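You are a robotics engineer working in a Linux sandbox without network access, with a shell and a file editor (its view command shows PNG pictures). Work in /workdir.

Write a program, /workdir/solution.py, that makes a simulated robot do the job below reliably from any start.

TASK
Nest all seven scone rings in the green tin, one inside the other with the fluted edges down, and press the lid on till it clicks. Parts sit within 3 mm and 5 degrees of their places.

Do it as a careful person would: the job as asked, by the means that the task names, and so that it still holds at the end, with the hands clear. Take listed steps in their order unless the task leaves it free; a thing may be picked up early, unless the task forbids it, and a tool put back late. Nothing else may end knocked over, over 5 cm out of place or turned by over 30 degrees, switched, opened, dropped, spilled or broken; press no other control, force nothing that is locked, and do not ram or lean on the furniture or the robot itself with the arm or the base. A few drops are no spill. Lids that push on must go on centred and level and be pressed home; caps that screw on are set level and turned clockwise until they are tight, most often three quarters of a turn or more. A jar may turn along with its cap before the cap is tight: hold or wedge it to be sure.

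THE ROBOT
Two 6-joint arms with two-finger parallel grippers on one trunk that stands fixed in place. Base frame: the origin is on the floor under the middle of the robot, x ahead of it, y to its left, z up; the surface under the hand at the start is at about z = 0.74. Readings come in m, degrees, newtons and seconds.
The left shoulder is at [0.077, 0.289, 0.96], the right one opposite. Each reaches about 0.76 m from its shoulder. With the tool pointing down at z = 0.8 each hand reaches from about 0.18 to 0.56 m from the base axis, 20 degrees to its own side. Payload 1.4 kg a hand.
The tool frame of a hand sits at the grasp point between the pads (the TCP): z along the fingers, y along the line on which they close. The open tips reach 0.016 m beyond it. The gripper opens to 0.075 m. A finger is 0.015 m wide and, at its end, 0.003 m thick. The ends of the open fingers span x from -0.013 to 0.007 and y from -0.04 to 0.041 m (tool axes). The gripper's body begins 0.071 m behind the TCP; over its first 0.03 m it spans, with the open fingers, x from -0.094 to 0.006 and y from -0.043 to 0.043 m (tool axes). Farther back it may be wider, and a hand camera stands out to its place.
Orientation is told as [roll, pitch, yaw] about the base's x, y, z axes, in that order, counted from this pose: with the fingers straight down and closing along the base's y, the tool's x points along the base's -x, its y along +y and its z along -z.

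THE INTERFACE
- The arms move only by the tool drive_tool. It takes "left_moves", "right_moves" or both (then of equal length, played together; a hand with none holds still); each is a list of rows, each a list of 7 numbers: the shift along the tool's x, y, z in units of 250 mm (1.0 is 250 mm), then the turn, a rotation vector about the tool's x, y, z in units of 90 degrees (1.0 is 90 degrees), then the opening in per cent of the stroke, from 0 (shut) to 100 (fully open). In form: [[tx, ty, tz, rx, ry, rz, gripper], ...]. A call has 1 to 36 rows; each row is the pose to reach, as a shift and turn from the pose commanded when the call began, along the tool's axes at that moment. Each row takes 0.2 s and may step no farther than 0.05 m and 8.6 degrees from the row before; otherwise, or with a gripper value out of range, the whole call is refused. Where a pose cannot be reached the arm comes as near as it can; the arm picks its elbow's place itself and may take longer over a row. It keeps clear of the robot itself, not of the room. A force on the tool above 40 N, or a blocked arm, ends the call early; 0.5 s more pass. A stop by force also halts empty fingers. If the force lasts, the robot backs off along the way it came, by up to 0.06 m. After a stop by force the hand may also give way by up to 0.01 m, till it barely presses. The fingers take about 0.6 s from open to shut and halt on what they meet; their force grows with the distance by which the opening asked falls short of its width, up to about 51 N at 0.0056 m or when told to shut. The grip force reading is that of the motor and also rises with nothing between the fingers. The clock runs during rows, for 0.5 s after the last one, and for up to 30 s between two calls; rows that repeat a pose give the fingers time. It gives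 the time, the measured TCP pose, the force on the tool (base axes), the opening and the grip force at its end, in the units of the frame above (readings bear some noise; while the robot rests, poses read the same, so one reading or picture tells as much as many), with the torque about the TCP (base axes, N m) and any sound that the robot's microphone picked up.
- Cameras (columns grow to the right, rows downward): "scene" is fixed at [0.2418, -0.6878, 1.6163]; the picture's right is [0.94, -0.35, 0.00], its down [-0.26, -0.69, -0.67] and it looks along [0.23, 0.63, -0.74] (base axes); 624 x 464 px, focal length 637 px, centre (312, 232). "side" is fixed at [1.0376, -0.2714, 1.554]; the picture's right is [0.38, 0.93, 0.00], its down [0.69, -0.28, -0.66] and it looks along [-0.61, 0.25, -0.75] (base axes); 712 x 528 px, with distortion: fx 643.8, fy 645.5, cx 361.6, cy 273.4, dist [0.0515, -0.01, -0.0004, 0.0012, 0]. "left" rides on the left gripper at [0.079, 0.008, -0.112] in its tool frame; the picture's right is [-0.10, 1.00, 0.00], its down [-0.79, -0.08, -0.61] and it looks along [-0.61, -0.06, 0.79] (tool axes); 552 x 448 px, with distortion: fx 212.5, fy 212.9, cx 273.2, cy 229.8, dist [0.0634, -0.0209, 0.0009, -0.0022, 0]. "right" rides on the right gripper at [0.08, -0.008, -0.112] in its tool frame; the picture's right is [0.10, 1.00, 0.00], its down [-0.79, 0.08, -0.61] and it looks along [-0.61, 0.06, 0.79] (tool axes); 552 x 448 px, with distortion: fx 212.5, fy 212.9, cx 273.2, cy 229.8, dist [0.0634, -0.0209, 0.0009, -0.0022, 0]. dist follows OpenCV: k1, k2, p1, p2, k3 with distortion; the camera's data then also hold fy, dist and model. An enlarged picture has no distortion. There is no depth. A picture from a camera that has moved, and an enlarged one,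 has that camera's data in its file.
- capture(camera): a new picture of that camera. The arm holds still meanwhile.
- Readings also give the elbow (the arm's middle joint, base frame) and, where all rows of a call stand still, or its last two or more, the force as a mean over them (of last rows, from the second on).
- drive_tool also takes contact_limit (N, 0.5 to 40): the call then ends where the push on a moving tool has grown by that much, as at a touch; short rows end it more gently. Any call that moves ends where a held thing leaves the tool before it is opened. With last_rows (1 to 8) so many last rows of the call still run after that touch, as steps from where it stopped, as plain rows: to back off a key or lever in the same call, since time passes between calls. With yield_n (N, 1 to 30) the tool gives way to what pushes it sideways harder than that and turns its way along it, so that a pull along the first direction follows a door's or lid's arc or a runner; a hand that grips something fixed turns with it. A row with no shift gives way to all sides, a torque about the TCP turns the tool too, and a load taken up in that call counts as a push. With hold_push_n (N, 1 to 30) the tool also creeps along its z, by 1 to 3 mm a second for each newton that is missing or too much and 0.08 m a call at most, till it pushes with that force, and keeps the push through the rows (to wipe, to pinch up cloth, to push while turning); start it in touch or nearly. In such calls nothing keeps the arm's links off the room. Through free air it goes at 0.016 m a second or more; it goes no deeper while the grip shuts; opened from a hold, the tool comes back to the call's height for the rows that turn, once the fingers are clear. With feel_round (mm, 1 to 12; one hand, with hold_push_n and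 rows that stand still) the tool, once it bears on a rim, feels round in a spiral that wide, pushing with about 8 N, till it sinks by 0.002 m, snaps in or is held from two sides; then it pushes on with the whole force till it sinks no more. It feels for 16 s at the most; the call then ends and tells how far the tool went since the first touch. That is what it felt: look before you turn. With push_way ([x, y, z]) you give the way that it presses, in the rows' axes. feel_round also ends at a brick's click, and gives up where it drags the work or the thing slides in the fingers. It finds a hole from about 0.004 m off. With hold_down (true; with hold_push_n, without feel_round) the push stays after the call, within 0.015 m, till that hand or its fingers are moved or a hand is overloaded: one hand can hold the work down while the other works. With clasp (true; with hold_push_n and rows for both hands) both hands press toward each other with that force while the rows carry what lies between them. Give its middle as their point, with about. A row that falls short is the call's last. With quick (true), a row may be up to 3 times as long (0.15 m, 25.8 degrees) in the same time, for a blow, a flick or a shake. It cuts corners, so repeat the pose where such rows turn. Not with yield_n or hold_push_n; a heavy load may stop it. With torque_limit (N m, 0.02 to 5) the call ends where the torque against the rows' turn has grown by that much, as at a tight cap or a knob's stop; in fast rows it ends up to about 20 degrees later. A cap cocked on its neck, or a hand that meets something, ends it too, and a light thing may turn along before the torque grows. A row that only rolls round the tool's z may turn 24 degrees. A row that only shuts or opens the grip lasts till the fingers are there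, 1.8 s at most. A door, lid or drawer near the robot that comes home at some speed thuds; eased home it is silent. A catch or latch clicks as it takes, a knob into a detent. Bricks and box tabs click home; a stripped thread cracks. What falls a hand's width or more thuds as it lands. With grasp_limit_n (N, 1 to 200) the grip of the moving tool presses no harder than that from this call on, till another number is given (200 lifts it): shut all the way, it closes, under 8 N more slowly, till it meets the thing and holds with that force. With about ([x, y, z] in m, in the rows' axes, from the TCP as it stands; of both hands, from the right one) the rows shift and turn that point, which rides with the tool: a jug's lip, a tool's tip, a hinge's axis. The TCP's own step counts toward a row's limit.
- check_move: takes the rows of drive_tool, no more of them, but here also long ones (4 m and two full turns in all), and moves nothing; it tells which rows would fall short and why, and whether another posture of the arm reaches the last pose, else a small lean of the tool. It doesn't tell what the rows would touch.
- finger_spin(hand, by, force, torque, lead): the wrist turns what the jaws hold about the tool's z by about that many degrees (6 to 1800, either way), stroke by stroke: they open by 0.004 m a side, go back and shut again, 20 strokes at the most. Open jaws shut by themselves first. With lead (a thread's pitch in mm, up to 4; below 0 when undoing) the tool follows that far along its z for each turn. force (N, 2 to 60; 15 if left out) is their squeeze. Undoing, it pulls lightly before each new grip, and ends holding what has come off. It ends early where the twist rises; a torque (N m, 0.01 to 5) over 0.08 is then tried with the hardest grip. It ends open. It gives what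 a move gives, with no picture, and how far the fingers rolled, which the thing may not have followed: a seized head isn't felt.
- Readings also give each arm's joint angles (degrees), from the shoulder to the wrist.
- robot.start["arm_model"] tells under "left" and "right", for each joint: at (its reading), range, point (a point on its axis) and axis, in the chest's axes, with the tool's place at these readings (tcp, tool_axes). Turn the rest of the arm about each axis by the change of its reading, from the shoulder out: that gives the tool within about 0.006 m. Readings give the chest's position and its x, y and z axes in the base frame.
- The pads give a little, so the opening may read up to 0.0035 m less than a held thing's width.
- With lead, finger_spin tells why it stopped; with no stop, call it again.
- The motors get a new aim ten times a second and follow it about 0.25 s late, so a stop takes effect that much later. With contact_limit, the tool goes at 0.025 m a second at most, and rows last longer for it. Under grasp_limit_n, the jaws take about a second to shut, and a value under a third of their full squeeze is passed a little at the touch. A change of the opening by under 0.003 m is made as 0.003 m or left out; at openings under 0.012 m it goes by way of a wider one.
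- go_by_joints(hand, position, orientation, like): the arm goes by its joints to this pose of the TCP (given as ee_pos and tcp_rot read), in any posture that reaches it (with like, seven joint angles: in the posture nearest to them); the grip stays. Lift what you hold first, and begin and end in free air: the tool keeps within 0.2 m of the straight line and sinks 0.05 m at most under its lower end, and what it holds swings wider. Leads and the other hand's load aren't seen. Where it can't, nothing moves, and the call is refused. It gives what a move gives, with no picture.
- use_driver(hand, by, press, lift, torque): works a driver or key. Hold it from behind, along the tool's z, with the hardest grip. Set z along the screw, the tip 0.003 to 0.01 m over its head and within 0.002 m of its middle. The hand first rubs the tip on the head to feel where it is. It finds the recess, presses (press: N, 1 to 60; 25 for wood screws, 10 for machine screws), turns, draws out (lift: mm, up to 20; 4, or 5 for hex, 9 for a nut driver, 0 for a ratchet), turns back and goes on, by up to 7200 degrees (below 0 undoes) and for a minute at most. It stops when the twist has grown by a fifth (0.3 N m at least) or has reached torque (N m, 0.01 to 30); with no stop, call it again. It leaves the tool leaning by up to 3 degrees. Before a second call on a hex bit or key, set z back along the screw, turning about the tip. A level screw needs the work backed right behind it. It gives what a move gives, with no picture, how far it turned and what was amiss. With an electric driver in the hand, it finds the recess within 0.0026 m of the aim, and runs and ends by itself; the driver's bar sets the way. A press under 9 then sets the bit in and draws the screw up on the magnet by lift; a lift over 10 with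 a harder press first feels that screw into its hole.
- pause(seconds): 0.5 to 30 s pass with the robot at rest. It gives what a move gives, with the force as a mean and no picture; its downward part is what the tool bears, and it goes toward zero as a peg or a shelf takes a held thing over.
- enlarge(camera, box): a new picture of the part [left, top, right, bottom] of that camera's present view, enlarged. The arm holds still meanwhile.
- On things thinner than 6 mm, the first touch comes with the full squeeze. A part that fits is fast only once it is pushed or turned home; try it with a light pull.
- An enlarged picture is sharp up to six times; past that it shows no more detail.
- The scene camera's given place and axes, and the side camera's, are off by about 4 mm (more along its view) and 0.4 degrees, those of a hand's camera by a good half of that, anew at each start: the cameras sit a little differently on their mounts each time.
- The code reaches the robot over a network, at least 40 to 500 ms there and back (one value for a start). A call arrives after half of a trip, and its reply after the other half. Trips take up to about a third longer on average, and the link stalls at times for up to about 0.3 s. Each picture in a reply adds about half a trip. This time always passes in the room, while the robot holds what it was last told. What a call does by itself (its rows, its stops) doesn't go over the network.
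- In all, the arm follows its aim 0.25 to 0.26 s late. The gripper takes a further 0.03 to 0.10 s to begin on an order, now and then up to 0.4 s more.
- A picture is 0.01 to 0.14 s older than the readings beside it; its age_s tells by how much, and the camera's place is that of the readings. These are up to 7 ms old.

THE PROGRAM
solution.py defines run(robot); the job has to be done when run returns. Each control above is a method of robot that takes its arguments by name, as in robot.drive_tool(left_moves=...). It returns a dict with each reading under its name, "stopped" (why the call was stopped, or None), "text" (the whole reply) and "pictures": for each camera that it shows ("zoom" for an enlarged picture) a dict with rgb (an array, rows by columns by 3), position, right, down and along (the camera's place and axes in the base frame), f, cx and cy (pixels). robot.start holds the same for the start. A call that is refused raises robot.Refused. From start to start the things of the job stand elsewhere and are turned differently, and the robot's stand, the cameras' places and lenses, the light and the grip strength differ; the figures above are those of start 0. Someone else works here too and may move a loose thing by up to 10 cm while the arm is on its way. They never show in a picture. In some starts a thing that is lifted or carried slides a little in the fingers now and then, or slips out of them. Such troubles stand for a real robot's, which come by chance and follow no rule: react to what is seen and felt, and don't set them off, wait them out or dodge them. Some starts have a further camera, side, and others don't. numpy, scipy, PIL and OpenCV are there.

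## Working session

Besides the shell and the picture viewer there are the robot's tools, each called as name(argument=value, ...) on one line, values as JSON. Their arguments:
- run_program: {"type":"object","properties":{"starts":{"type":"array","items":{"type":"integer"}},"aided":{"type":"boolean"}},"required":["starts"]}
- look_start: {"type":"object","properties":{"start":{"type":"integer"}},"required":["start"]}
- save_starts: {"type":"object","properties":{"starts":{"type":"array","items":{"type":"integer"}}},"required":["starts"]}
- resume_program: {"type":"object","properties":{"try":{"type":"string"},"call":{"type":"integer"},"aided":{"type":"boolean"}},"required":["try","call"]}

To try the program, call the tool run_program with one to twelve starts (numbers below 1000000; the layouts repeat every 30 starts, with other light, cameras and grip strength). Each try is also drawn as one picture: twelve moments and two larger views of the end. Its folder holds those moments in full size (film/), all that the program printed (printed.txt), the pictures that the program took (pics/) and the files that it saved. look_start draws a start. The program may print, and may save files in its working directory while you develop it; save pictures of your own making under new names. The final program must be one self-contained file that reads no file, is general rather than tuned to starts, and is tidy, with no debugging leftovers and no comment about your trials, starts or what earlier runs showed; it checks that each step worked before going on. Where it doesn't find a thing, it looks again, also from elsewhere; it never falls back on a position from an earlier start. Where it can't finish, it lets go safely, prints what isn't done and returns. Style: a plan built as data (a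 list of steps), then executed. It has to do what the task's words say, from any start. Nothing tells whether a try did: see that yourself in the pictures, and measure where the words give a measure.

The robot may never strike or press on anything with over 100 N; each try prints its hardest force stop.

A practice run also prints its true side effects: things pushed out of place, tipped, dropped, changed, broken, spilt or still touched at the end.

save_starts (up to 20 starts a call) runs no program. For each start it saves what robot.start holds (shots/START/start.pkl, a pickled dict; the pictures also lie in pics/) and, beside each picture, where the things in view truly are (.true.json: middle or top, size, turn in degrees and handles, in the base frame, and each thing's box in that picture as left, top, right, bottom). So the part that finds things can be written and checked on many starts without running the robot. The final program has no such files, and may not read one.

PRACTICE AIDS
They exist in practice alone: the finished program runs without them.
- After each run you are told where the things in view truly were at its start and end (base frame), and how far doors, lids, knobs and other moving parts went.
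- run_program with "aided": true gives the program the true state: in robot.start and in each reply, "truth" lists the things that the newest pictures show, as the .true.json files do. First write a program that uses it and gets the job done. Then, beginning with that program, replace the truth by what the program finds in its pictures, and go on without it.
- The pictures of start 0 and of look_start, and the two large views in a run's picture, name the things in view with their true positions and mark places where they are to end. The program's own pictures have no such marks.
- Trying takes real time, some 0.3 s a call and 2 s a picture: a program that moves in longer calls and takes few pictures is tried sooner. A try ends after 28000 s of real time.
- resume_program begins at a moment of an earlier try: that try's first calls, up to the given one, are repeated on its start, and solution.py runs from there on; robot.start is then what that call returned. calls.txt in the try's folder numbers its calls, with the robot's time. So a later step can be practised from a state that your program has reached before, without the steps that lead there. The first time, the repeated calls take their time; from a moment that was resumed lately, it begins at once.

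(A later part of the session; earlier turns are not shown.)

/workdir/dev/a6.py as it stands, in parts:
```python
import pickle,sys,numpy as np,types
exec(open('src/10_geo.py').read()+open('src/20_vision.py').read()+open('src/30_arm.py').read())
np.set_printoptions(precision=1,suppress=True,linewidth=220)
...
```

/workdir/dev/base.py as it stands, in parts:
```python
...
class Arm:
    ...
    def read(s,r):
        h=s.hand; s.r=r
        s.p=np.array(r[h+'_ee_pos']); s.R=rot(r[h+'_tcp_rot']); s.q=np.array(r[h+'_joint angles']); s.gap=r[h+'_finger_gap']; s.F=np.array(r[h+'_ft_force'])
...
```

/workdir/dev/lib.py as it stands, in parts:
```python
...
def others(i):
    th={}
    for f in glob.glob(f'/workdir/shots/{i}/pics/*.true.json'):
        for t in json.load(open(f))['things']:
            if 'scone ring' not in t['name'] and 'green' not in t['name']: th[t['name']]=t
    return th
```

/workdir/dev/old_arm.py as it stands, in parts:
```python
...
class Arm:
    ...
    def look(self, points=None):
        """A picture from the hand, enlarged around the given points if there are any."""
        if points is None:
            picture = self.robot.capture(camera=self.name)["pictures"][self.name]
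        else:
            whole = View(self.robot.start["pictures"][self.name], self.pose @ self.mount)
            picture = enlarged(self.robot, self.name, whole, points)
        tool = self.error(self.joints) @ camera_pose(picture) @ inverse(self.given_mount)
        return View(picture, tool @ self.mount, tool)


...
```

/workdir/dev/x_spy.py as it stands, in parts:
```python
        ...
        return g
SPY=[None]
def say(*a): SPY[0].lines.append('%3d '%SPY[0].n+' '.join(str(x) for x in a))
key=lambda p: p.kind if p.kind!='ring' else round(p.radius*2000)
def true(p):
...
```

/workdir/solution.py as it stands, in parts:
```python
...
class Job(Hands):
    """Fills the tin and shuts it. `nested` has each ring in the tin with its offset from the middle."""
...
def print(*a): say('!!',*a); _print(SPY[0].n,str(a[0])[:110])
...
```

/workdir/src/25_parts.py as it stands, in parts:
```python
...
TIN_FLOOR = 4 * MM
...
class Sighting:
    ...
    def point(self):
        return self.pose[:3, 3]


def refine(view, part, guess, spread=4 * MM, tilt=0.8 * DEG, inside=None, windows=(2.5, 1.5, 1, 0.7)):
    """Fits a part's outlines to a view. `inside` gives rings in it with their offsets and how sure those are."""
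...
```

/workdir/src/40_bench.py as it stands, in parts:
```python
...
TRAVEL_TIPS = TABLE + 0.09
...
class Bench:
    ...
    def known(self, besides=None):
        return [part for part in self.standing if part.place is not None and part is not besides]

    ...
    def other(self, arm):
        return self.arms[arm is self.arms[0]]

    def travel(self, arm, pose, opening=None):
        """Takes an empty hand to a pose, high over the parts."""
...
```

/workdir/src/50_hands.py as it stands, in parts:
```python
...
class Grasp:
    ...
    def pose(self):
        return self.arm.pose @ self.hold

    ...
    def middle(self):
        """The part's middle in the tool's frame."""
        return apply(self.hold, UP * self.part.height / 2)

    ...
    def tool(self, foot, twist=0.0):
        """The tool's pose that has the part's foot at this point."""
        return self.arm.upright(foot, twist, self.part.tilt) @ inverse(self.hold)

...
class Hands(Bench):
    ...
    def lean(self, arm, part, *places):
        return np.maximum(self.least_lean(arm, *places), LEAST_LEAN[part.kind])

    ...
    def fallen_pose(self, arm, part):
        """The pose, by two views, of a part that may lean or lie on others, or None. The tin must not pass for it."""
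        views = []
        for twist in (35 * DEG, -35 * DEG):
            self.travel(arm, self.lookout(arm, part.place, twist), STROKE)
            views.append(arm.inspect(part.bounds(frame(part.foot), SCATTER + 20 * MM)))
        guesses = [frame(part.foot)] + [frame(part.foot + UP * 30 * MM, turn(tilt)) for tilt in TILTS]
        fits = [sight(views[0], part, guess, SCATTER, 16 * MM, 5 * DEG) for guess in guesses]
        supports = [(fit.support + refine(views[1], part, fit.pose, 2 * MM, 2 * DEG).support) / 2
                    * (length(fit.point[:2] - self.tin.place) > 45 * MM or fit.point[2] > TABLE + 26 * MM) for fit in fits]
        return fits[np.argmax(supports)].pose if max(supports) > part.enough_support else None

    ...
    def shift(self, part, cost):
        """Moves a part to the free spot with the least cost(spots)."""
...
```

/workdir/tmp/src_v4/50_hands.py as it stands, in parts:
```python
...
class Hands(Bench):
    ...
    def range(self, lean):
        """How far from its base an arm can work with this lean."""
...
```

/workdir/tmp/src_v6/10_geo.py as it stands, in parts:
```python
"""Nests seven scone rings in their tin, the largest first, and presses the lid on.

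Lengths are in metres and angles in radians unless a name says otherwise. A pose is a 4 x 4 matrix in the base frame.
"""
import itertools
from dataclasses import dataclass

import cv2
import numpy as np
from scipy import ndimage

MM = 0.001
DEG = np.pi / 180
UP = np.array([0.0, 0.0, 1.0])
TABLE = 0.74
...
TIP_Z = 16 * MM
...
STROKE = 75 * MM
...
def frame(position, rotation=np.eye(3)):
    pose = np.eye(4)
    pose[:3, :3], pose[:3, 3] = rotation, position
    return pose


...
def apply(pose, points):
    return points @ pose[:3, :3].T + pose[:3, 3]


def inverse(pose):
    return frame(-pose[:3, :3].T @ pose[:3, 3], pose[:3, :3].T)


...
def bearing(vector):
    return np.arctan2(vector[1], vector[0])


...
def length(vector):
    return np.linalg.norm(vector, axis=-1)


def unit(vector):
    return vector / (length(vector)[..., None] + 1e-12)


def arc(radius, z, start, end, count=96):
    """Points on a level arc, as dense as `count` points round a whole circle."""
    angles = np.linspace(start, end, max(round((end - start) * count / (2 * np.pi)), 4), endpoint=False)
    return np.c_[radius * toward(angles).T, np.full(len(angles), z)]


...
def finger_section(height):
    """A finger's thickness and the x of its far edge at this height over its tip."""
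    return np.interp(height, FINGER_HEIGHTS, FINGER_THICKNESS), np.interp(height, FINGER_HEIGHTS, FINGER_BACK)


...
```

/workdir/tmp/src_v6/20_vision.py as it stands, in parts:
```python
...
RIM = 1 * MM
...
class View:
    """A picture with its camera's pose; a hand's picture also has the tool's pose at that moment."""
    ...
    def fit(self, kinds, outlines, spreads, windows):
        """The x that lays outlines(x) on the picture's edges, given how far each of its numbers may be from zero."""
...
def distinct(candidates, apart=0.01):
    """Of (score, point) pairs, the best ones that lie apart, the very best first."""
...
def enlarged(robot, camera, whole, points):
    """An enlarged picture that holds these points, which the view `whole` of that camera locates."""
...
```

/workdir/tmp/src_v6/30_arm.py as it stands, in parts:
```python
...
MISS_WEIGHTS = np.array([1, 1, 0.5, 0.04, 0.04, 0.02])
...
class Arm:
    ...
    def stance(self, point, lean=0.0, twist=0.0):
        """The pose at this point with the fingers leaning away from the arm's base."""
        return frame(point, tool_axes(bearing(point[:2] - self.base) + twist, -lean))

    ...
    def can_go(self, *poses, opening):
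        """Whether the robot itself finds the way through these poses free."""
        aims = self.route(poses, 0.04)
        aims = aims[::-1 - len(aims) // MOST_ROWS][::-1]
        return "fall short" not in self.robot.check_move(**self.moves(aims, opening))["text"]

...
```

```bash
cd /workdir && grep -l CRASH runs/0[23]*/trace.txt | awk -F/ '$2>="028"' ; cat > src/90_run.py <<'E'
# ------------------------------------------------------------------------------------------------------- the plan

@dataclass
class Step:
    """One step of the plan. Once a vital step has failed, only those marked `always` are still taken."""
    name: str
    action: Callable
    arguments: tuple = ()
    attempts: int = 6
    vital: bool = True
    always: bool = False


def make_plan(job):
    plan = [Step("look over the table", job.look_over, attempts=2),
            Step("make sure of each part's place", job.find_all, attempts=2),
            Step("stand the tin within easy reach", job.place_tin, vital=False)]
    for ring in job.rings:
        plan += [Step(f"nest {ring.name}", job.nest, (ring,)),
                 Step(f"centre {ring.name}", job.centre, attempts=2, vital=False)]
    return plan + [Step("press the lid on", job.shut),
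                   Step("take the hands clear", job.park_both, always=True)]


def carry_out(robot, step, recovery=None):
    """Tries a step until it works, with the recovery after each failure. Tells whether it worked."""
    for _ in range(step.attempts):
        try:
            step.action(*step.arguments)
            return True
        except (Trouble, robot.Refused, ValueError, cv2.error) as trouble:
            print(f"Could not {step.name}: {trouble}.")
        if recovery:
            carry_out(robot, recovery)
    return False


def run(robot):
    job, undone = Job(robot), []
    recovery = Step("back off", job.back_off, attempts=3)
    for step in make_plan(job):
        given_up = any(earlier.vital for earlier in undone) and not step.always
        if given_up or not carry_out(robot, step, recovery):
            undone.append(step)
    if undone:
        print("Not done: " + "; ".join(step.name for step in undone) + ".")
    else:
        print("All seven rings are nested in the tin and the lid has clicked on.")
E
python - <<'E'
def sub(f,a,b):
    s=open(f).read(); assert s.count(a)==1,(f,a,s.count(a)); open(f,'w').write(s.replace(a,b))
s=open('src/10_geo.py').read()
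s='''"""Nests seven scone rings in their tin, the largest first, and presses the lid on.

The fixed cameras suggest where the parts are. The hands' cameras make sure of each one, and what they see also
corrects the arms' readings. Every pick and every insertion is steered by fresh pictures; over the tin the idle hand
watches from the side. Each ring is checked in the tin and nudged to the middle if need be, and the lid is pressed ever
harder until it clicks. After trouble the hand puts down what it holds, and the step is tried again. The plan is at
the end of this file.

Lengths are in metres and angles in radians unless a name says otherwise. A pose is a 4 x 4 matrix in the base frame.
"""
import itertools
from dataclasses import dataclass
from typing import Callable
'''+s[s.index('\nimport cv2'):]
open('src/10_geo.py','w').write(s)
E
./mk.sh && awk 'length>120{print FILENAME":"FNR": "$0}' src/*.py | wc -l && awk 'length>120{print FILENAME":"FNR":"length": "$0}' src/*.py; python -m pyflakes solution.py 2>&1 | head
```

```text
30
src/10_geo.py:106:124:                      for thickness, back in [finger_section(height)] for x in (FINGER_FRONT, back) for y in (0, thickness)])
src/20_vision.py:52:122:         return np.stack([picture["cx"] + picture["f"] * x, picture["cy"] + picture.get("fy", picture["f"]) * y], -1) - 0.5
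src/20_vision.py:55:121:         return cv2.remap(self.layers, pixels.astype(np.float32), None, cv2.INTER_LINEAR, borderMode=cv2.BORDER_REPLICATE)
src/20_vision.py:103:130:                 before, peak, after = (response[np.arange(len(best)), np.clip(best + k, 0, len(offsets) - 1)] for k in (-1, 0, 1))
src/20_vision.py:130:121:             scale = np.abs(shift(points + 1e-5 * unit(np.cross(points - self.pose[:3, 3], np.gradient(points, axis=0)))))
src/20_vision.py:138:124:             likelihood = np.exp(4 * sum(ndimage.shift(edges, (0, side * 9.5), order=1, mode="nearest") for side in (1, -1)))
src/20_vision.py:200:137:             return np.array([far if back else FINGER_FRONT, side * (gap / 2 + (thickness if outer else 0.025 * height)), TIP_Z - height])
src/25_parts.py:13:123:     A sighting of it counts if it has enough_support. Its level and tilt differ from the table's only if it lies on others.
src/25_parts.py:71:128:     return Part(f"the {diameter} mm ring", "ring", radius, height, (radius - RIM, height - RIM), min(0.48 - radius / 0.3, 0.38))
src/25_parts.py:93:133:         rim = arc(*ring.rim, bearing(eye), bearing(eye) + 2 * np.pi) + apply(inverse(guess), guess[:3, 3] + np.r_[offset, TIN_FLOOR])
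src/25_parts.py:128:127:     scales = 1 + np.linspace(-share, share, 1 + 2 * round(share * part.rim[0] / (0.8 * MM))) * (share * part.rim[0] > 0.4 * MM)
src/25_parts.py:130:133:     likeliest = sorted([(score, eye + (centre - eye) / scale) for scale, circles in zip(scales, found) for score, centre in circles],
src/25_parts.py:133:127:     return max((refine(view, part, start, [4 * MM, 4 * MM, rise / 2], tilt) for start in guesses), key=lambda fit: fit.support)
src/30_arm.py:120:121:         rows = [[*step[:3, 3] / 0.25, *turn_vector(step[:3, :3]) / (90 * DEG), 100 * opening / STROKE] for step in steps]
src/30_arm.py:145:136:                                           orientation=self.reply[self.name + "_tcp_rot"], like=self.reply[self.name + "_joint angles"]))
src/30_arm.py:191:124:                 step[free] += np.linalg.lstsq(jacobian[:, free] * MISS_WEIGHTS[:, None], miss * MISS_WEIGHTS, rcond=None)[0]
src/30_arm.py:193:138:         count = 2 + int(max(length(goal[:3, 3] - self.pose[:3, 3]) / (8 * MM), np.abs(step).max() / (2 * DEG), abs(push - self.push) / 5))
src/30_arm.py:213:132:             picture = enlarged(self.robot, self.name, View(self.robot.start["pictures"][self.name], self.pose @ self.mount), points)
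src/40_bench.py:100:122:                 both = [(max(a, b) + min(a, b) / 3, (p + q) / 2) for a, p in old for b, q in new if length(p - q) < 0.025]
src/40_bench.py:198:136:         for _, place in distinct([(other.radius, other.place) for other in self.known(part)] + [(0, spot) for spot in self.bare], 0.12):
src/50_hands.py:55:133:         return self.width - 4.5 * MM < self.arm.gap < self.width + 2 * MM and "held thing left" not in str(self.arm.reply["stopped"])
src/50_hands.py:137:121:         """The grasp and the twist with the best view and the most room, of those that keep clear of the robot itself."""
src/50_hands.py:150:125:             if arm.can_go(*(grasp.tool(part.foot + [-5 * MM, 0, z], twist) for z in (0.06, -5 * MM)), opening=grasp.opening):
src/50_hands.py:210:123:                     * (length(fit.point[:2] - self.tin.place) > 45 * MM or fit.point[2] > TABLE + 26 * MM) for fit in fits]
src/60_job.py:27:124:         """For a tin at these places: the stopovers that the parts would need, and how cramped or stretched the arms are."""
src/60_job.py:71:123:         """Corrects the hold along its own camera's line of sight by a look from the side; returns that look's sighting."""
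src/60_job.py:86:128:         if held.support > 0.7 * part.enough_support and length(conflict - shares @ rays) < 1.5 * MM and abs(shares[0]) < 4 * MM:
src/60_job.py:112:123:         self.travel(arm, arm.stance(np.r_[self.tin.place, TRAVEL_TIPS], self.lean(arm, self.tin, self.tin.place)), opening)
src/60_job.py:116:126:         """Looks into the tin and notes the rings on its floor, down to this one. Returns the sighting if it is among them."""
src/60_job.py:158:128:         """Dips the shut fingers into the innermost ring and pushes till this ring is in the middle, looking after each step."""
python3.13: No module named pyflakes
```

```bash
cd /workdir && cp solution.py tmp/before_wrap.py && python - <<'E'
def sub(f,a,b):
    f='src/'+f; s=open(f).read(); assert s.count(a)==1,(f,a,s.count(a)); open(f,'w').write(s.replace(a,b))
sub('10_geo.py','''                     for thickness, back in [finger_section(height)] for x in (FINGER_FRONT, back) for y in (0, thickness)])''',
'''                     for thickness, back in [finger_section(height)]
                     for x in (FINGER_FRONT, back) for y in (0, thickness)])''')
V='20_vision.py'
sub(V,'''np.stack([picture["cx"] + picture["f"] * x, picture["cy"] + picture.get("fy", picture["f"]) * y], -1) - 0.5''',
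'''np.stack([picture["cx"] + picture["f"] * x,
                         picture["cy"] + picture.get("fy", picture["f"]) * y], -1) - 0.5''')
sub(V,'''None, cv2.INTER_LINEAR, borderMode=cv2.BORDER_REPLICATE)''','''None, cv2.INTER_LINEAR,
                         borderMode=cv2.BORDER_REPLICATE)''')
sub(V,'''np.clip(best + k, 0, len(offsets) - 1)] for k in (-1, 0, 1))''','''np.clip(best + k, 0, len(offsets) - 1)]
                                       for k in (-1, 0, 1))''')
sub(V,'''            scale = np.abs(shift(points + 1e-5 * unit(np.cross(points - self.pose[:3, 3], np.gradient(points, axis=0)))))''',
'''            sideways = unit(np.cross(points - self.pose[:3, 3], np.gradient(points, axis=0)))
            scale = np.abs(shift(points + 1e-5 * sideways))''')
sub(V,'''order=1, mode="nearest") for side in (1, -1)))''','''order=1, mode="nearest")
                                        for side in (1, -1)))''')
sub(V,'''            return np.array([far if back else FINGER_FRONT, side * (gap / 2 + (thickness if outer else 0.025 * height)), TIP_Z - height])''',
'''            y = gap / 2 + (thickness if outer else 0.025 * height)
            return np.array([far if back else FINGER_FRONT, side * y, TIP_Z - height])
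''')
P='25_parts.py'
sub(P,'''    A sighting of it counts if it has enough_support. Its level and tilt differ from the table's only if it lies on others.''',
'''    A sighting counts if it has enough_support. Level and tilt differ from the table's only if it lies on others.''')
sub(P,'''(radius - RIM, height - RIM), min(0.48''','''(radius - RIM, height - RIM),
                min(0.48''')
sub(P,'''        rim = arc(*ring.rim, bearing(eye), bearing(eye) + 2 * np.pi) + apply(inverse(guess), guess[:3, 3] + np.r_[offset, TIN_FLOOR])''',
'''        foot = apply(inverse(guess), guess[:3, 3] + np.r_[offset, TIN_FLOOR])
        rim = arc(*ring.rim, bearing(eye), bearing(eye) + 2 * np.pi) + foot''')
sub(P,'''    scales = 1 + np.linspace(-share, share, 1 + 2 * round(share * part.rim[0] / (0.8 * MM))) * (share * part.rim[0] > 0.4 * MM)''',
'''    growth = share * part.rim[0]
    scales = 1 + np.linspace(-share, share, 1 + 2 * round(growth / (0.8 * MM))) * (growth > 0.4 * MM)''')
sub(P,'''for scale, circles in zip(scales, found) for score, centre in circles],
                       key=''','''for scale, circles in zip(scales, found)
                        for score, centre in circles], key=''')
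sub(P,'''tilt) for start in guesses), key=lambda fit: fit.support)''','''tilt) for start in guesses),
               key=lambda fit: fit.support)''')
A='30_arm.py'
sub(A,'''100 * opening / STROKE] for step in steps]''','''100 * opening / STROKE]
                for step in steps]''')
sub(A,'''self.reply[self.name + "_tcp_rot"], like=''','''self.reply[self.name + "_tcp_rot"],
                                          like=''')
sub(A,'''MISS_WEIGHTS[:, None], miss * MISS_WEIGHTS, rcond=None)[0]''','''MISS_WEIGHTS[:, None], miss * MISS_WEIGHTS,
                                              rcond=None)[0]''')
sub(A,'''np.abs(step).max() / (2 * DEG), abs(push''','''np.abs(step).max() / (2 * DEG),
                            abs(push''')
sub(A,'''            picture = enlarged(self.robot, self.name, View(self.robot.start["pictures"][self.name], self.pose @ self.mount), points)''',
'''            whole = View(self.robot.start["pictures"][self.name], self.pose @ self.mount)
            picture = enlarged(self.robot, self.name, whole, points)''')
B='40_bench.py'
sub(B,'''(p + q) / 2) for a, p in old for b, q in new if''','''(p + q) / 2)
                        for a, p in old for b, q in new if''')
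sub(B,'''        for _, place in distinct([(other.radius, other.place) for other in self.known(part)] + [(0, spot) for spot in self.bare], 0.12):''',
'''        landmarks = [(other.radius, other.place) for other in self.known(part)] + [(0, spot) for spot in self.bare]
        for _, place in distinct(landmarks, 0.12):''')
H='50_hands.py'
sub(H,'''        return self.width - 4.5 * MM < self.arm.gap < self.width + 2 * MM and "held thing left" not in str(self.arm.reply["stopped"])''',
'''        return (self.width - 4.5 * MM < self.arm.gap < self.width + 2 * MM
                and "held thing left" not in str(self.arm.reply["stopped"]))''')
sub(H,'''of those that keep clear of the robot itself."""''','''of those that keep clear of the robot."""''')
sub(H,'''            if arm.can_go(*(grasp.tool(part.foot + [-5 * MM, 0, z], twist) for z in (0.06, -5 * MM)), opening=grasp.opening):''',
'''            way_down = [grasp.tool(part.foot + [-5 * MM, 0, z], twist) for z in (0.06, -5 * MM)]
            if arm.can_go(*way_down, opening=grasp.opening):''')
sub(H,'''        supports = [(fit.support + refine(views[1], part, fit.pose, 2 * MM, 2 * DEG).support) / 2
                    * (length(fit.point[:2] - self.tin.place) > 45 * MM or fit.point[2] > TABLE + 26 * MM) for fit in fits]
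        return fits[np.argmax(supports)].pose if max(supports) > part.enough_support else None''',
'''        fits = [fit for fit in fits if length(fit.point[:2] - self.tin.place) > 45 * MM or fit.point[2] > TABLE + 26 * MM]
        supports = [(fit.support + refine(views[1], part, fit.pose, 2 * MM, 2 * DEG).support) / 2 for fit in fits]
        return fits[np.argmax(supports)].pose if max(supports, default=0) > part.enough_support else None''')
sub(H,'''        fits = [fit for fit in fits if length(fit.point[:2] - self.tin.place) > 45 * MM or fit.point[2] > TABLE + 26 * MM]''',
'''        fits = [fit for fit in fits
                if length(fit.point[:2] - self.tin.place) > 45 * MM or fit.point[2] > TABLE + 26 * MM]''')
J='60_job.py'
sub(J,'''the stopovers that the parts would need, and how cramped or stretched the arms are."""''','''the stopovers that the parts need, and how cramped or stretched the arms are."""''')
sub(J,'''Corrects the hold along its own camera's line of sight by a look from the side; returns that look's sighting.''','''Corrects the hold along its camera's line of sight by a look from the side; returns that look's sighting.''')
sub(J,'''        if held.support > 0.7 * part.enough_support and length(conflict - shares @ rays) < 1.5 * MM and abs(shares[0]) < 4 * MM:''',
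'''        plausible = length(conflict - shares @ rays) < 1.5 * MM and abs(shares[0]) < 4 * MM
        if held.support > 0.7 * part.enough_support and plausible:''')
sub(J,'''        self.travel(arm, arm.stance(np.r_[self.tin.place, TRAVEL_TIPS], self.lean(arm, self.tin, self.tin.place)), opening)''',
'''        lean = self.lean(arm, self.tin, self.tin.place)
        self.travel(arm, arm.stance(np.r_[self.tin.place, TRAVEL_TIPS], lean), opening)''')
sub(J,'''Looks into the tin and notes the rings on its floor, down to this one. Returns the sighting if it is among them.''','''Notes the rings on the tin's floor, down to this one. Returns the tin's sighting if this one is there.''')
sub(J,'''Dips the shut fingers into the innermost ring and pushes till this ring is in the middle, looking after each step.''','''Dips the shut fingers into the innermost ring and pushes, look by look, till this ring is in the middle.''')
E
./mk.sh && awk 'length>120{print FILENAME":"FNR":"length": "$0}' solution.py; python - <<'E'
import ast,difflib,re,collections
a,b=(ast.unparse(ast.parse(open(f).read())).split('\n') for f in('tmp/before_wrap.py','solution.py'))
print('\n'.join(l[:200] for l in difflib.unified_diff(a,b,lineterm='',n=0) if not l.startswith('@@')))
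src=open('solution.py').read(); t=ast.parse(src)
names=collections.Counter(re.findall(r'[A-Za-z_]\w*',src))
defs=[n.name for n in ast.walk(t) if isinstance(n,(ast.FunctionDef,ast.ClassDef))]+[n.id for n in ast.walk(t) if isinstance(n,ast.Name) and isinstance(n.ctx,ast.Store)]+[n.attr for n in ast.walk(t) if isinstance(n,ast.Attribute) and isinstance(n.ctx,ast.Store)]+[x.arg for x in ast.walk(t) if isinstance(x,ast.arg)]
print('used once:',sorted({d for d in defs if names[d]<2}))
E
```

```text
--- 
+++ 
-            scale = np.abs(shift(points + 1e-05 * unit(np.cross(points - self.pose[:3, 3], np.gradient(points, axis=0)))))
+            sideways = unit(np.cross(points - self.pose[:3, 3], np.gradient(points, axis=0)))
+            scale = np.abs(shift(points + 1e-05 * sideways))
-            return np.array([far if back else FINGER_FRONT, side * (gap / 2 + (thickness if outer else 0.025 * height)), TIP_Z - height])
+            y = gap / 2 + (thickness if outer else 0.025 * height)
+            return np.array([far if back else FINGER_FRONT, side * y, TIP_Z - height])
-    A sighting of it counts if it has enough_support. Its level and tilt differ from the table's only if it lies on others.
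+    A sighting counts if it has enough_support. Level and tilt differ from the table's only if it lies on others.
-        rim = arc(*ring.rim, bearing(eye), bearing(eye) + 2 * np.pi) + apply(inverse(guess), guess[:3, 3] + np.r_[offset, TIN_FLOOR])
+        foot = apply(inverse(guess), guess[:3, 3] + np.r_[offset, TIN_FLOOR])
+        rim = arc(*ring.rim, bearing(eye), bearing(eye) + 2 * np.pi) + foot
-    scales = 1 + np.linspace(-share, share, 1 + 2 * round(share * part.rim[0] / (0.8 * MM))) * (share * part.rim[0] > 0.4 * MM)
+    growth = share * part.rim[0]
+    scales = 1 + np.linspace(-share, share, 1 + 2 * round(growth / (0.8 * MM))) * (growth > 0.4 * MM)
-            picture = enlarged(self.robot, self.name, View(self.robot.start['pictures'][self.name], self.pose @ self.mount), points)
+            whole = View(self.robot.start['pictures'][self.name], self.pose @ self.mount)
+            picture = enlarged(self.robot, self.name, whole, points)
-        for _, place in distinct([(other.radius, other.place) for other in self.known(part)] + [(0, spot) for spot in self.bare], 0.12):
+        landmarks = [(other.radius, other.place) for other in self.known(part)] + [(0, spot) for spot in self.bare]
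+        for _, place in distinct(landmarks, 0.12):
-        """The grasp and the twist with the best view and the most room, of those that keep clear of the robot itself."""
+        """The grasp and the twist with the best view and the most room, of those that keep clear of the robot."""
-            if arm.can_go(*(grasp.tool(part.foot + [-5 * MM, 0, z], twist) for z in (0.06, -5 * MM)), opening=grasp.opening):
+            way_down = [grasp.tool(part.foot + [-5 * MM, 0, z], twist) for z in (0.06, -5 * MM)]
+            if arm.can_go(*way_down, opening=grasp.opening):
-        supports = [(fit.support + refine(views[1], part, fit.pose, 2 * MM, 2 * DEG).support) / 2 * (length(fit.point[:2] - self.tin.place) > 45 * MM or fit.point[2] > TABLE + 26 * MM) for fit in fit
-        return fits[np.argmax(supports)].pose if max(supports) > part.enough_support else None
+        fits = [fit for fit in fits if length(fit.point[:2] - self.tin.place) > 45 * MM or fit.point[2] > TABLE + 26 * MM]
+        supports = [(fit.support + refine(views[1], part, fit.pose, 2 * MM, 2 * DEG).support) / 2 for fit in fits]
+        return fits[np.argmax(supports)].pose if max(supports, default=0) > part.enough_support else None
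-        """For a tin at these places: the stopovers that the parts would need, and how cramped or stretched the arms are."""
+        """For a tin at these places: the stopovers that the parts need, and how cramped or stretched the arms are."""
-        """Corrects the hold along its own camera's line of sight by a look from the side; returns that look's sighting."""
+        """Corrects the hold along its camera's line of sight by a look from the side; returns that look's sighting."""
-        if held.support > 0.7 * part.enough_support and length(conflict - shares @ rays) < 1.5 * MM and (abs(shares[0]) < 4 * MM):
+        plausible = length(conflict - shares @ rays) < 1.5 * MM and abs(shares[0]) < 4 * MM
+        if held.support > 0.7 * part.enough_support and plausible:
-        self.travel(arm, arm.stance(np.r_[self.tin.place, TRAVEL_TIPS], self.lean(arm, self.tin, self.tin.place)), opening)
+        lean = self.lean(arm, self.tin, self.tin.place)
+        self.travel(arm, arm.stance(np.r_[self.tin.place, TRAVEL_TIPS], lean), opening)
-        """Looks into the tin and notes the rings on its floor, down to this one. Returns the sighting if it is among them."""
+        """Notes the rings on the tin's floor, down to this one. Returns the tin's sighting if this one is there."""
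-        """Dips the shut fingers into the innermost ring and pushes till this ring is in the middle, looking after each step."""
+        """Dips the shut fingers into the innermost ring and pushes, look by look, till this ring is in the middle."""
used once: ['force']
```

```bash
cd /workdir && sed -i '/self.force = np.array(reply\[self.name + "_ft_force"\])/d' src/30_arm.py && python - <<'E'
s=open('dev/x_spy.py').read()
if 'Arm.force=' not in s:
    s=s.replace("SPY=[None]\n","SPY=[None]\nArm.force=property(lambda a: np.array(a.reply[a.name+'_ft_force']))\n",1); open('dev/x_spy.py','w').write(s)
E
./mk.sh && cp solution.py tmp/final_candidate_1.py && cp -r src tmp/src_v7 && ./mk.sh dev/x_spy.py dev/x_droplid.py && python tmp/lay2.py 2>&1 | tail -2
```

```text
29 [480. -76.] aw 9.2 best 1.0 -> [360.  40.] aw 1.4 room 33 reach [0.4, 0.45]
[467. 475. 482. 491. 500. 507. 516. 525. 533. 542. 551. 560. 568. 577. 586. 595. 604. 612. 621. 630. 637. 646. 655. 662. 670. 677.]
```

run_program(starts=[183,187,188,191,193,194,195,196,197,198], aided=true)

```text
start 183: the program ran to its end; ended at 668 s after 619 calls; force stops 0; side effects: none; picture: runs/040_start183/film.png
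truly, at the start (base frame, m): green ring tin middle [0.463, -0.109, 0.76], turned -158.0 degrees; fluted scone ring middle [0.344, -0.244, 0.756], turned 14.0 degrees; fluted scone ring middle [0.383, 0.044, 0.756], turned -3.0 degrees; fluted scone ring middle [0.244, -0.193, 0.756], turned -87.0 degrees; fluted scone ring middle [0.3, 0.042, 0.756], turned 40.0 degrees; fluted scone ring middle [0.596, -0.168, 0.756], turned 139.0 degrees; fluted scone ring middle [0.575, 0.15, 0.756], turned -73.0 degrees; fluted scone ring middle [0.527, -0.302, 0.756], turned -89.0 degrees; green tin lid middle [0.577, 0.311, 0.757], turned -161.0 degrees; black pivot nut middle [0.421, -0.682, 0.797], turned -90.0 degrees; spare oven door middle [0.497, -0.573, 0.78], turned -90.0 degrees; brass keeper nut middle [0.389, -0.732, 0.8], turned -90.0 degrees; latch keeper middle [0.421, -0.732, 0.784], turned -90.0 degrees; brass keeper nut middle [0.453, -0.732, 0.8], turned -90.0 degrees; new latch middle [0.421, -0.738, 0.799], turned -90.0 degrees
truly, at the end (base frame, m): green ring tin middle [0.464, -0.109, 0.76], turned -158.0 degrees; fluted scone ring middle [0.464, -0.109, 0.76], turned 28.0 degrees; fluted scone ring middle [0.465, -0.108, 0.76], turned -25.0 degrees; fluted scone ring middle [0.464, -0.109, 0.76], turned -113.0 degrees; fluted scone ring middle [0.465, -0.108, 0.76], turned 10.0 degrees; fluted scone ring middle [0.464, -0.109, 0.76], turned 152.0 degrees; fluted scone ring middle [0.464, -0.108, 0.76], turned -129.0 degrees; fluted scone ring middle [0.465, -0.109, 0.76], turned -62.0 degrees; green tin lid middle [0.464, -0.109, 0.788], turned 105.0 degrees; black pivot nut middle [0.421, -0.682, 0.797], turned -90.0 degrees; spare oven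 door middle [0.497, -0.573, 0.78], turned -90.0 degrees; brass keeper nut middle [0.389, -0.732, 0.8], turned -90.0 degrees; latch keeper middle [0.421, -0.732, 0.784], turned -90.0 degrees; brass keeper nut middle [0.453, -0.732, 0.8], turned -90.0 degrees; new latch middle [0.421, -0.738, 0.799], turned -90.0 degrees
489 Could not press the lid on: dropped.
542 Could not press the lid on: dropped.
619 All seven rings are nested in the tin and the lid has clicked on.

start 187: the program ran to its end; ended at 869 s after 694 calls; force stops 0; side effects: none; picture: runs/040_start187/film.png
truly, at the start (base frame, m): green ring tin middle [0.527, -0.07, 0.76], turned -89.0 degrees; fluted scone ring middle [0.475, 0.132, 0.756], turned -145.0 degrees; fluted scone ring middle [0.485, 0.233, 0.756], turned -128.0 degrees; fluted scone ring middle [0.546, -0.192, 0.756], turned 162.0 degrees; fluted scone ring middle [0.266, 0.005, 0.756], turned 171.0 degrees; fluted scone ring middle [0.386, 0.02, 0.756], turned -49.0 degrees; fluted scone ring middle [0.638, -0.061, 0.756], turned -93.0 degrees; fluted scone ring middle [0.321, -0.211, 0.756], turned 128.0 degrees; green tin lid middle [0.351, 0.244, 0.757], turned 92.0 degrees
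truly, at the end (base frame, m): green ring tin middle [0.337, -0.073, 0.76], turned -76.0 degrees; fluted scone ring middle [0.337, -0.073, 0.76], turned -179.0 degrees; fluted scone ring middle [0.338, -0.074, 0.76], turned -174.0 degrees; fluted scone ring middle [0.338, -0.074, 0.76], turned -171.0 degrees; fluted scone ring middle [0.338, -0.074, 0.76], turned 154.0 degrees; fluted scone ring middle [0.337, -0.075, 0.76], turned -58.0 degrees; fluted scone ring middle [0.337, -0.074, 0.76], turned -80.0 degrees; fluted scone ring middle [0.337, -0.074, 0.76], turned 149.0 degrees; green tin lid middle [0.337, -0.073, 0.788], turned 107.0 degrees; spare oven door middle [0.497, -0.623, 0.78], turned -90.0 degrees; black pivot nut middle [0.421, -0.732, 0.797], turned -90.0 degrees; brass keeper nut middle [0.389, -0.782, 0.8], turned -90.0 degrees
555 Could not press the lid on: dropped.
614 Could not press the lid on: dropped.
694 All seven rings are nested in the tin and the lid has clicked on.

start 188: the program ran to its end; ended at 732 s after 637 calls; force stops 0; side effects: none; picture: runs/040_start188/film.png
truly, at the start (base frame, m): green ring tin middle [0.592, 0.326, 0.76], turned -145.0 degrees; fluted scone ring middle [0.387, 0.265, 0.756], turned -157.0 degrees; fluted scone ring middle [0.469, 0.463, 0.756], turned 75.0 degrees; fluted scone ring middle [0.538, 0.12, 0.756], turned 99.0 degrees; fluted scone ring middle [0.274, 0.268, 0.756], turned -150.0 degrees; fluted scone ring middle [0.621, 0.196, 0.756], turned 50.0 degrees; fluted scone ring middle [0.396, 0.582, 0.756], turned 155.0 degrees; fluted scone ring middle [0.752, 0.112, 0.756], turned 45.0 degrees; green tin lid middle [0.292, 0.468, 0.757], turned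 161.0 degrees
truly, at the end (base frame, m): green ring tin middle [0.506, 0.306, 0.76], turned -146.0 degrees; fluted scone ring middle [0.505, 0.306, 0.76], turned -144.0 degrees; fluted scone ring middle [0.505, 0.306, 0.76], turned 55.0 degrees; fluted scone ring middle [0.507, 0.306, 0.76], turned 138.0 degrees; fluted scone ring middle [0.506, 0.306, 0.76], turned -123.0 degrees; fluted scone ring middle [0.506, 0.305, 0.76], turned 52.0 degrees; fluted scone ring middle [0.507, 0.306, 0.76], turned 113.0 degrees; fluted scone ring middle [0.506, 0.306, 0.76], turned 57.0 degrees; green tin lid middle [0.506, 0.306, 0.788], turned -148.0 degrees
337 Could not nest the 50 mm ring: the 50 mm ring is no longer where it was.
512 Could not press the lid on: dropped.
563 Could not press the lid on: dropped.
637 All seven rings are nested in the tin and the lid has clicked on.

start 191: the program ran to its end; ended at 705 s after 647 calls; force stops 0; side effects: none; picture: runs/040_start191/film.png
truly, at the start (base frame, m): green ring tin middle [0.307, -0.12, 0.76], turned 18.0 degrees; fluted scone ring middle [0.39, 0.11, 0.756], turned 25.0 degrees; fluted scone ring middle [0.561, -0.055, 0.756], turned 149.0 degrees; fluted scone ring middle [0.481, -0.099, 0.756], turned 58.0 degrees; fluted scone ring middle [0.369, 0.19, 0.756], turned 24.0 degrees; fluted scone ring middle [0.466, -0.203, 0.756], turned 169.0 degrees; fluted scone ring middle [0.496, 0.082, 0.756], turned 19.0 degrees; fluted scone ring middle [0.547, -0.343, 0.756], turned 174.0 degrees; green tin lid middle [0.552, 0.255, 0.757], turned 98.0 degrees; spare oven door middle [0.497, -0.623, 0.78], turned -90.0 degrees; black pivot nut middle [0.421, -0.732, 0.797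], turned -90.0 degrees; brass keeper nut middle [0.389, -0.782, 0.8], turned -90.0 degrees; latch keeper middle [0.421, -0.782, 0.784], turned -90.0 degrees; brass keeper nut middle [0.453, -0.782, 0.8], turned -90.0 degrees; new latch middle [0.421, -0.787, 0.799], turned -90.0 degrees
truly, at the end (base frame, m): green ring tin middle [0.37, -0.041, 0.76], turned 23.0 degrees; fluted scone ring middle [0.37, -0.04, 0.76], turned 7.0 degrees; fluted scone ring middle [0.37, -0.04, 0.76], turned 162.0 degrees; fluted scone ring middle [0.369, -0.042, 0.76], turned 73.0 degrees; fluted scone ring middle [0.37, -0.04, 0.76], turned -5.0 degrees; fluted scone ring middle [0.37, -0.042, 0.76], turned -161.0 degrees; fluted scone ring middle [0.37, -0.041, 0.76], turned -16.0 degrees; fluted scone ring middle [0.37, -0.041, 0.76], turned -138.0 degrees; green tin lid middle [0.37, -0.041, 0.788], turned 28.0 degrees; spare oven door middle [0.497, -0.623, 0.78], turned -90.0 degrees; black pivot nut middle [0.421, -0.732, 0.797], turned -90.0 degrees; brass keeper nut middle [0.389, -0.782, 0.8], turned -90.0 degrees
167 Could not nest the 80 mm ring: the 80 mm ring is no longer where it was.
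505 Could not press the lid on: dropped.
558 Could not press the lid on: dropped.
647 All seven rings are nested in the tin and the lid has clicked on.

start 193: the program ran to its end; ended at 812 s after 736 calls; force stops 0; side effects: none; picture: runs/040_start193/film.png
truly, at the start (base frame, m): green ring tin middle [0.372, -0.196, 0.76], turned -89.0 degrees; fluted scone ring middle [0.517, 0.159, 0.756], turned -168.0 degrees; fluted scone ring middle [0.31, -0.005, 0.756], turned -125.0 degrees; fluted scone ring middle [0.503, -0.108, 0.756], turned -65.0 degrees; fluted scone ring middle [0.414, 0.188, 0.756], turned 108.0 degrees; fluted scone ring middle [0.481, 0.061, 0.756], turned -142.0 degrees; fluted scone ring middle [0.617, 0.093, 0.756], turned 102.0 degrees; fluted scone ring middle [0.56, -0.214, 0.756], turned 15.0 degrees; green tin lid middle [0.428, 0.326, 0.757], turned -120.0 degrees
truly, at the end (base frame, m): green ring tin middle [0.373, -0.196, 0.76], turned -88.0 degrees; fluted scone ring middle [0.373, -0.197, 0.76], turned 147.0 degrees; fluted scone ring middle [0.373, -0.197, 0.76], turned -158.0 degrees; fluted scone ring middle [0.373, -0.197, 0.76], turned -69.0 degrees; fluted scone ring middle [0.372, -0.197, 0.76], turned 58.0 degrees; fluted scone ring middle [0.372, -0.197, 0.76], turned -163.0 degrees; fluted scone ring middle [0.373, -0.196, 0.76], turned 55.0 degrees; fluted scone ring middle [0.372, -0.197, 0.76], turned 23.0 degrees; green tin lid middle [0.373, -0.196, 0.788], turned 113.0 degrees; black pivot nut middle [0.421, -0.632, 0.797], turned -90.0 degrees; spare oven door middle [0.497, -0.523, 0.78], turned -90.0 degrees; brass keeper nut middle [0.389, -0.682, 0.8], turned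 -90.0 degrees; latch keeper middle [0.421, -0.682, 0.784], turned -90.0 degrees; brass keeper nut middle [0.453, -0.682, 0.8], turned -90.0 degrees; new latch middle [0.421, -0.688, 0.799], turned -90.0 degrees
606 Could not press the lid on: dropped.
657 Could not press the lid on: dropped.
736 All seven rings are nested in the tin and the lid has clicked on.

start 194: the program ran to its end; ended at 779 s after 663 calls; force stops 0; side effects: none; picture: runs/040_start194/film.png
truly, at the start (base frame, m): green ring tin middle [0.577, -0.123, 0.76], turned 19.0 degrees; fluted scone ring middle [0.431, -0.156, 0.756], turned 60.0 degrees; fluted scone ring middle [0.486, -0.002, 0.756], turned -67.0 degrees; fluted scone ring middle [0.317, -0.052, 0.756], turned -79.0 degrees; fluted scone ring middle [0.352, 0.033, 0.756], turned -24.0 degrees; fluted scone ring middle [0.527, -0.265, 0.756], turned -55.0 degrees; fluted scone ring middle [0.369, 0.234, 0.756], turned 155.0 degrees; fluted scone ring middle [0.324, -0.28, 0.756], turned -93.0 degrees; green tin lid middle [0.653, 0.226, 0.757], turned -90.0 degrees
truly, at the end (base frame, m): green ring tin middle [0.42, -0.064, 0.76], turned 35.0 degrees; fluted scone ring middle [0.421, -0.063, 0.76], turned 72.0 degrees; fluted scone ring middle [0.419, -0.064, 0.76], turned -69.0 degrees; fluted scone ring middle [0.421, -0.064, 0.76], turned -90.0 degrees; fluted scone ring middle [0.419, -0.064, 0.76], turned -40.0 degrees; fluted scone ring middle [0.42, -0.064, 0.76], turned -25.0 degrees; fluted scone ring middle [0.42, -0.065, 0.76], turned 112.0 degrees; fluted scone ring middle [0.42, -0.063, 0.76], turned -62.0 degrees; green tin lid middle [0.42, -0.064, 0.788], turned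 -153.0 degrees; spare oven door middle [0.497, -0.623, 0.78], turned -90.0 degrees; black pivot nut middle [0.421, -0.732, 0.797], turned -90.0 degrees; brass keeper nut middle [0.389, -0.782, 0.8], turned -90.0 degrees
469 Could not press the lid on: dropped.
549 Could not press the lid on: dropped.
605 Could not press the lid on: the lid has slipped.
663 All seven rings are nested in the tin and the lid has clicked on.

start 195: the program ran to its end; ended at 965 s after 768 calls; force stops 0; side effects: none; picture: runs/040_start195/film.png
truly, at the start (base frame, m): green ring tin middle [0.495, -0.06, 0.76], turned -173.0 degrees; fluted scone ring middle [0.322, -0.025, 0.756], turned -63.0 degrees; fluted scone ring middle [0.517, 0.061, 0.756], turned 11.0 degrees; fluted scone ring middle [0.383, -0.303, 0.756], turned 15.0 degrees; fluted scone ring middle [0.429, 0.167, 0.756], turned -126.0 degrees; fluted scone ring middle [0.602, 0.064, 0.756], turned 160.0 degrees; fluted scone ring middle [0.324, 0.097, 0.756], turned 6.0 degrees; fluted scone ring middle [0.563, -0.195, 0.756], turned -14.0 degrees; green tin lid middle [0.6, 0.216, 0.757], turned -94.0 degrees
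truly, at the end (base frame, m): green ring tin middle [0.396, 0.007, 0.76], turned -159.0 degrees; fluted scone ring middle [0.395, 0.008, 0.76], turned -74.0 degrees; fluted scone ring middle [0.395, 0.008, 0.76], turned -3.0 degrees; fluted scone ring middle [0.395, 0.008, 0.76], turned 58.0 degrees; fluted scone ring middle [0.396, 0.008, 0.76], turned -148.0 degrees; fluted scone ring middle [0.396, 0.007, 0.76], turned 158.0 degrees; fluted scone ring middle [0.395, 0.007, 0.76], turned 0.0 degrees; fluted scone ring middle [0.395, 0.007, 0.76], turned 17.0 degrees; green tin lid middle [0.396, 0.007, 0.788], turned -114.0 degrees; black pivot nut middle [0.421, -0.682, 0.797], turned -90.0 degrees; spare oven door middle [0.497, -0.573, 0.78], turned -90.0 degrees; brass keeper nut middle [0.389, -0.732, 0.8], turned -90.0 degrees; latch keeper middle [0.421, -0.732, 0.784], turned -90.0 degrees; brass keeper nut middle [0.453, -0.732, 0.8], turned -90.0 degrees; new latch middle [0.421, -0.738, 0.799], turned -90.0 degrees
143 Could not stand the tin within easy reach: the right arm stopped short (stopped in row 6 (right hand): the hel
614 Could not press the lid on: dropped.
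665 Could not press the lid on: dropped.
684 Could not back off: the left arm stopped short (stopped in row 7 (left hand): the held thing left the tool; th
768 All seven rings are nested in the tin and the lid has clicked on.

start 196: the program ran to its end; ended at 953 s after 959 calls; force stops 0; side effects: none; picture: runs/040_start196/film.png
truly, at the start (base frame, m): green ring tin middle [0.509, -0.146, 0.76], turned 2.0 degrees; fluted scone ring middle [0.397, 0.048, 0.756], turned 56.0 degrees; fluted scone ring middle [0.509, 0.026, 0.756], turned 78.0 degrees; fluted scone ring middle [0.342, -0.134, 0.756], turned -174.0 degrees; fluted scone ring middle [0.329, 0.035, 0.756], turned 180.0 degrees; fluted scone ring middle [0.639, -0.134, 0.756], turned -77.0 degrees; fluted scone ring middle [0.639, -0.023, 0.756], turned -5.0 degrees; fluted scone ring middle [0.578, -0.35, 0.756], turned 3.0 degrees; green tin lid middle [0.563, 0.244, 0.757], turned 43.0 degrees
truly, at the end (base frame, m): green ring tin middle [0.482, -0.154, 0.76], turned 3.0 degrees; fluted scone ring middle [0.481, -0.154, 0.76], turned 31.0 degrees; fluted scone ring middle [0.482, -0.153, 0.76], turned 61.0 degrees; fluted scone ring middle [0.481, -0.153, 0.76], turned 175.0 degrees; fluted scone ring middle [0.482, -0.153, 0.76], turned 147.0 degrees; fluted scone ring middle [0.482, -0.153, 0.76], turned -68.0 degrees; fluted scone ring middle [0.482, -0.154, 0.76], turned -8.0 degrees; fluted scone ring middle [0.482, -0.153, 0.76], turned 31.0 degrees; green tin lid middle [0.458, -0.092, 0.78], turned -27.0 degrees; spare oven door middle [0.497, -0.623, 0.78], turned -90.0 degrees; black pivot nut middle [0.421, -0.732, 0.797], turned -90.0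 degrees; brass keeper nut middle [0.389, -0.782, 0.8], turned -90.0 degrees
546 Could not press the lid on: dropped.
576 Could not press the lid on: dropped.
688 Could not press the lid on: the lid is nowhere to be seen.
778 Could not press the lid on: the lid is nowhere to be seen.
868 Could not press the lid on: the lid is nowhere to be seen.
958 Could not press the lid on: the lid is nowhere to be seen.
959 Not done: press the lid on.

start 197: the program ran to its end; ended at 950 s after 1011 calls; force stops 0; side effects: none; picture: runs/040_start197/film.png
truly, at the start (base frame, m): green ring tin middle [0.597, -0.14, 0.76], turned 167.0 degrees; fluted scone ring middle [0.391, -0.008, 0.756], turned 103.0 degrees; fluted scone ring middle [0.414, 0.064, 0.756], turned -82.0 degrees; fluted scone ring middle [0.457, -0.185, 0.756], turned -170.0 degrees; fluted scone ring middle [0.398, 0.154, 0.756], turned -174.0 degrees; fluted scone ring middle [0.39, -0.092, 0.756], turned -124.0 degrees; fluted scone ring middle [0.583, 0.082, 0.756], turned 45.0 degrees; fluted scone ring middle [0.524, -0.345, 0.756], turned -163.0 degrees; green tin lid middle [0.583, 0.291, 0.757], turned 13.0 degrees
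truly, at the end (base frame, m): green ring tin middle [0.496, -0.099, 0.76], turned 177.0 degrees; fluted scone ring middle [0.496, -0.1, 0.76], turned 87.0 degrees; fluted scone ring middle [0.497, -0.099, 0.76], turned -103.0 degrees; fluted scone ring middle [0.496, -0.1, 0.76], turned -162.0 degrees; fluted scone ring middle [0.497, -0.1, 0.76], turned 158.0 degrees; fluted scone ring middle [0.495, -0.1, 0.76], turned -125.0 degrees; fluted scone ring middle [0.496, -0.1, 0.76], turned 23.0 degrees; fluted scone ring middle [0.496, -0.1, 0.76], turned -130.0 degrees; green tin lid middle [0.456, -0.005, 0.776], turned -26.0 degrees; spare oven door middle [0.497, -0.623, 0.78], turned -90.0 degrees
567 Could not press the lid on: dropped.
662 Could not press the lid on: the lid is nowhere to be seen.
751 Could not press the lid on: the lid is nowhere to be seen.
838 Could not press the lid on: the lid is nowhere to be seen.
923 Could not press the lid on: the lid is nowhere to be seen.
1010 Could not press the lid on: the lid is nowhere to be seen.
1011 Not done: press the lid on.

start 198: the program ran to its end; ended at 1069 s after 1045 calls; force stops 0; side effects: none; picture: runs/040_start198/film.png
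truly, at the start (base frame, m): green ring tin middle [0.459, -0.091, 0.76], turned 112.0 degrees; fluted scone ring middle [0.283, 0.062, 0.756], turned -70.0 degrees; fluted scone ring middle [0.324, -0.021, 0.756], turned -41.0 degrees; fluted scone ring middle [0.635, -0.272, 0.756], turned 31.0 degrees; fluted scone ring middle [0.495, 0.072, 0.756], turned -120.0 degrees; fluted scone ring middle [0.627, -0.092, 0.756], turned -38.0 degrees; fluted scone ring middle [0.599, 0.071, 0.756], turned -177.0 degrees; fluted scone ring middle [0.347, -0.262, 0.756], turned -127.0 degrees; green tin lid middle [0.427, 0.226, 0.757], turned 15.0 degrees
truly, at the end (base frame, m): green ring tin middle [0.459, -0.092, 0.76], turned 112.0 degrees; fluted scone ring middle [0.459, -0.092, 0.76], turned -101.0 degrees; fluted scone ring middle [0.459, -0.093, 0.76], turned -60.0 degrees; fluted scone ring middle [0.459, -0.093, 0.76], turned 55.0 degrees; fluted scone ring middle [0.459, -0.093, 0.76], turned -140.0 degrees; fluted scone ring middle [0.46, -0.093, 0.76], turned -28.0 degrees; fluted scone ring middle [0.46, -0.093, 0.76], turned 150.0 degrees; fluted scone ring middle [0.46, -0.093, 0.76], turned -105.0 degrees; green tin lid middle [0.424, -0.01, 0.777], turned -2.0 degrees; spare oven door middle [0.497, -0.623, 0.78], turned -90.0 degrees; black pivot nut middle [0.421, -0.732, 0.797], turned -90.0 degrees; brass keeper nut middle [0.389, -0.782, 0.8], turned -90.0 degrees
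519 Could not press the lid on: dropped.
543 Could not back off: the fingers missed the lid.
572 Could not back off: something is in the right hand's way.
668 Could not press the lid on: the tin is nowhere to be seen.
762 Could not press the lid on: the tin is nowhere to be seen.
856 Could not press the lid on: the tin is nowhere to be seen.
950 Could not press the lid on: the tin is nowhere to be seen.
1044 Could not press the lid on: the tin is nowhere to be seen.
1045 Not done: press the lid on.
```

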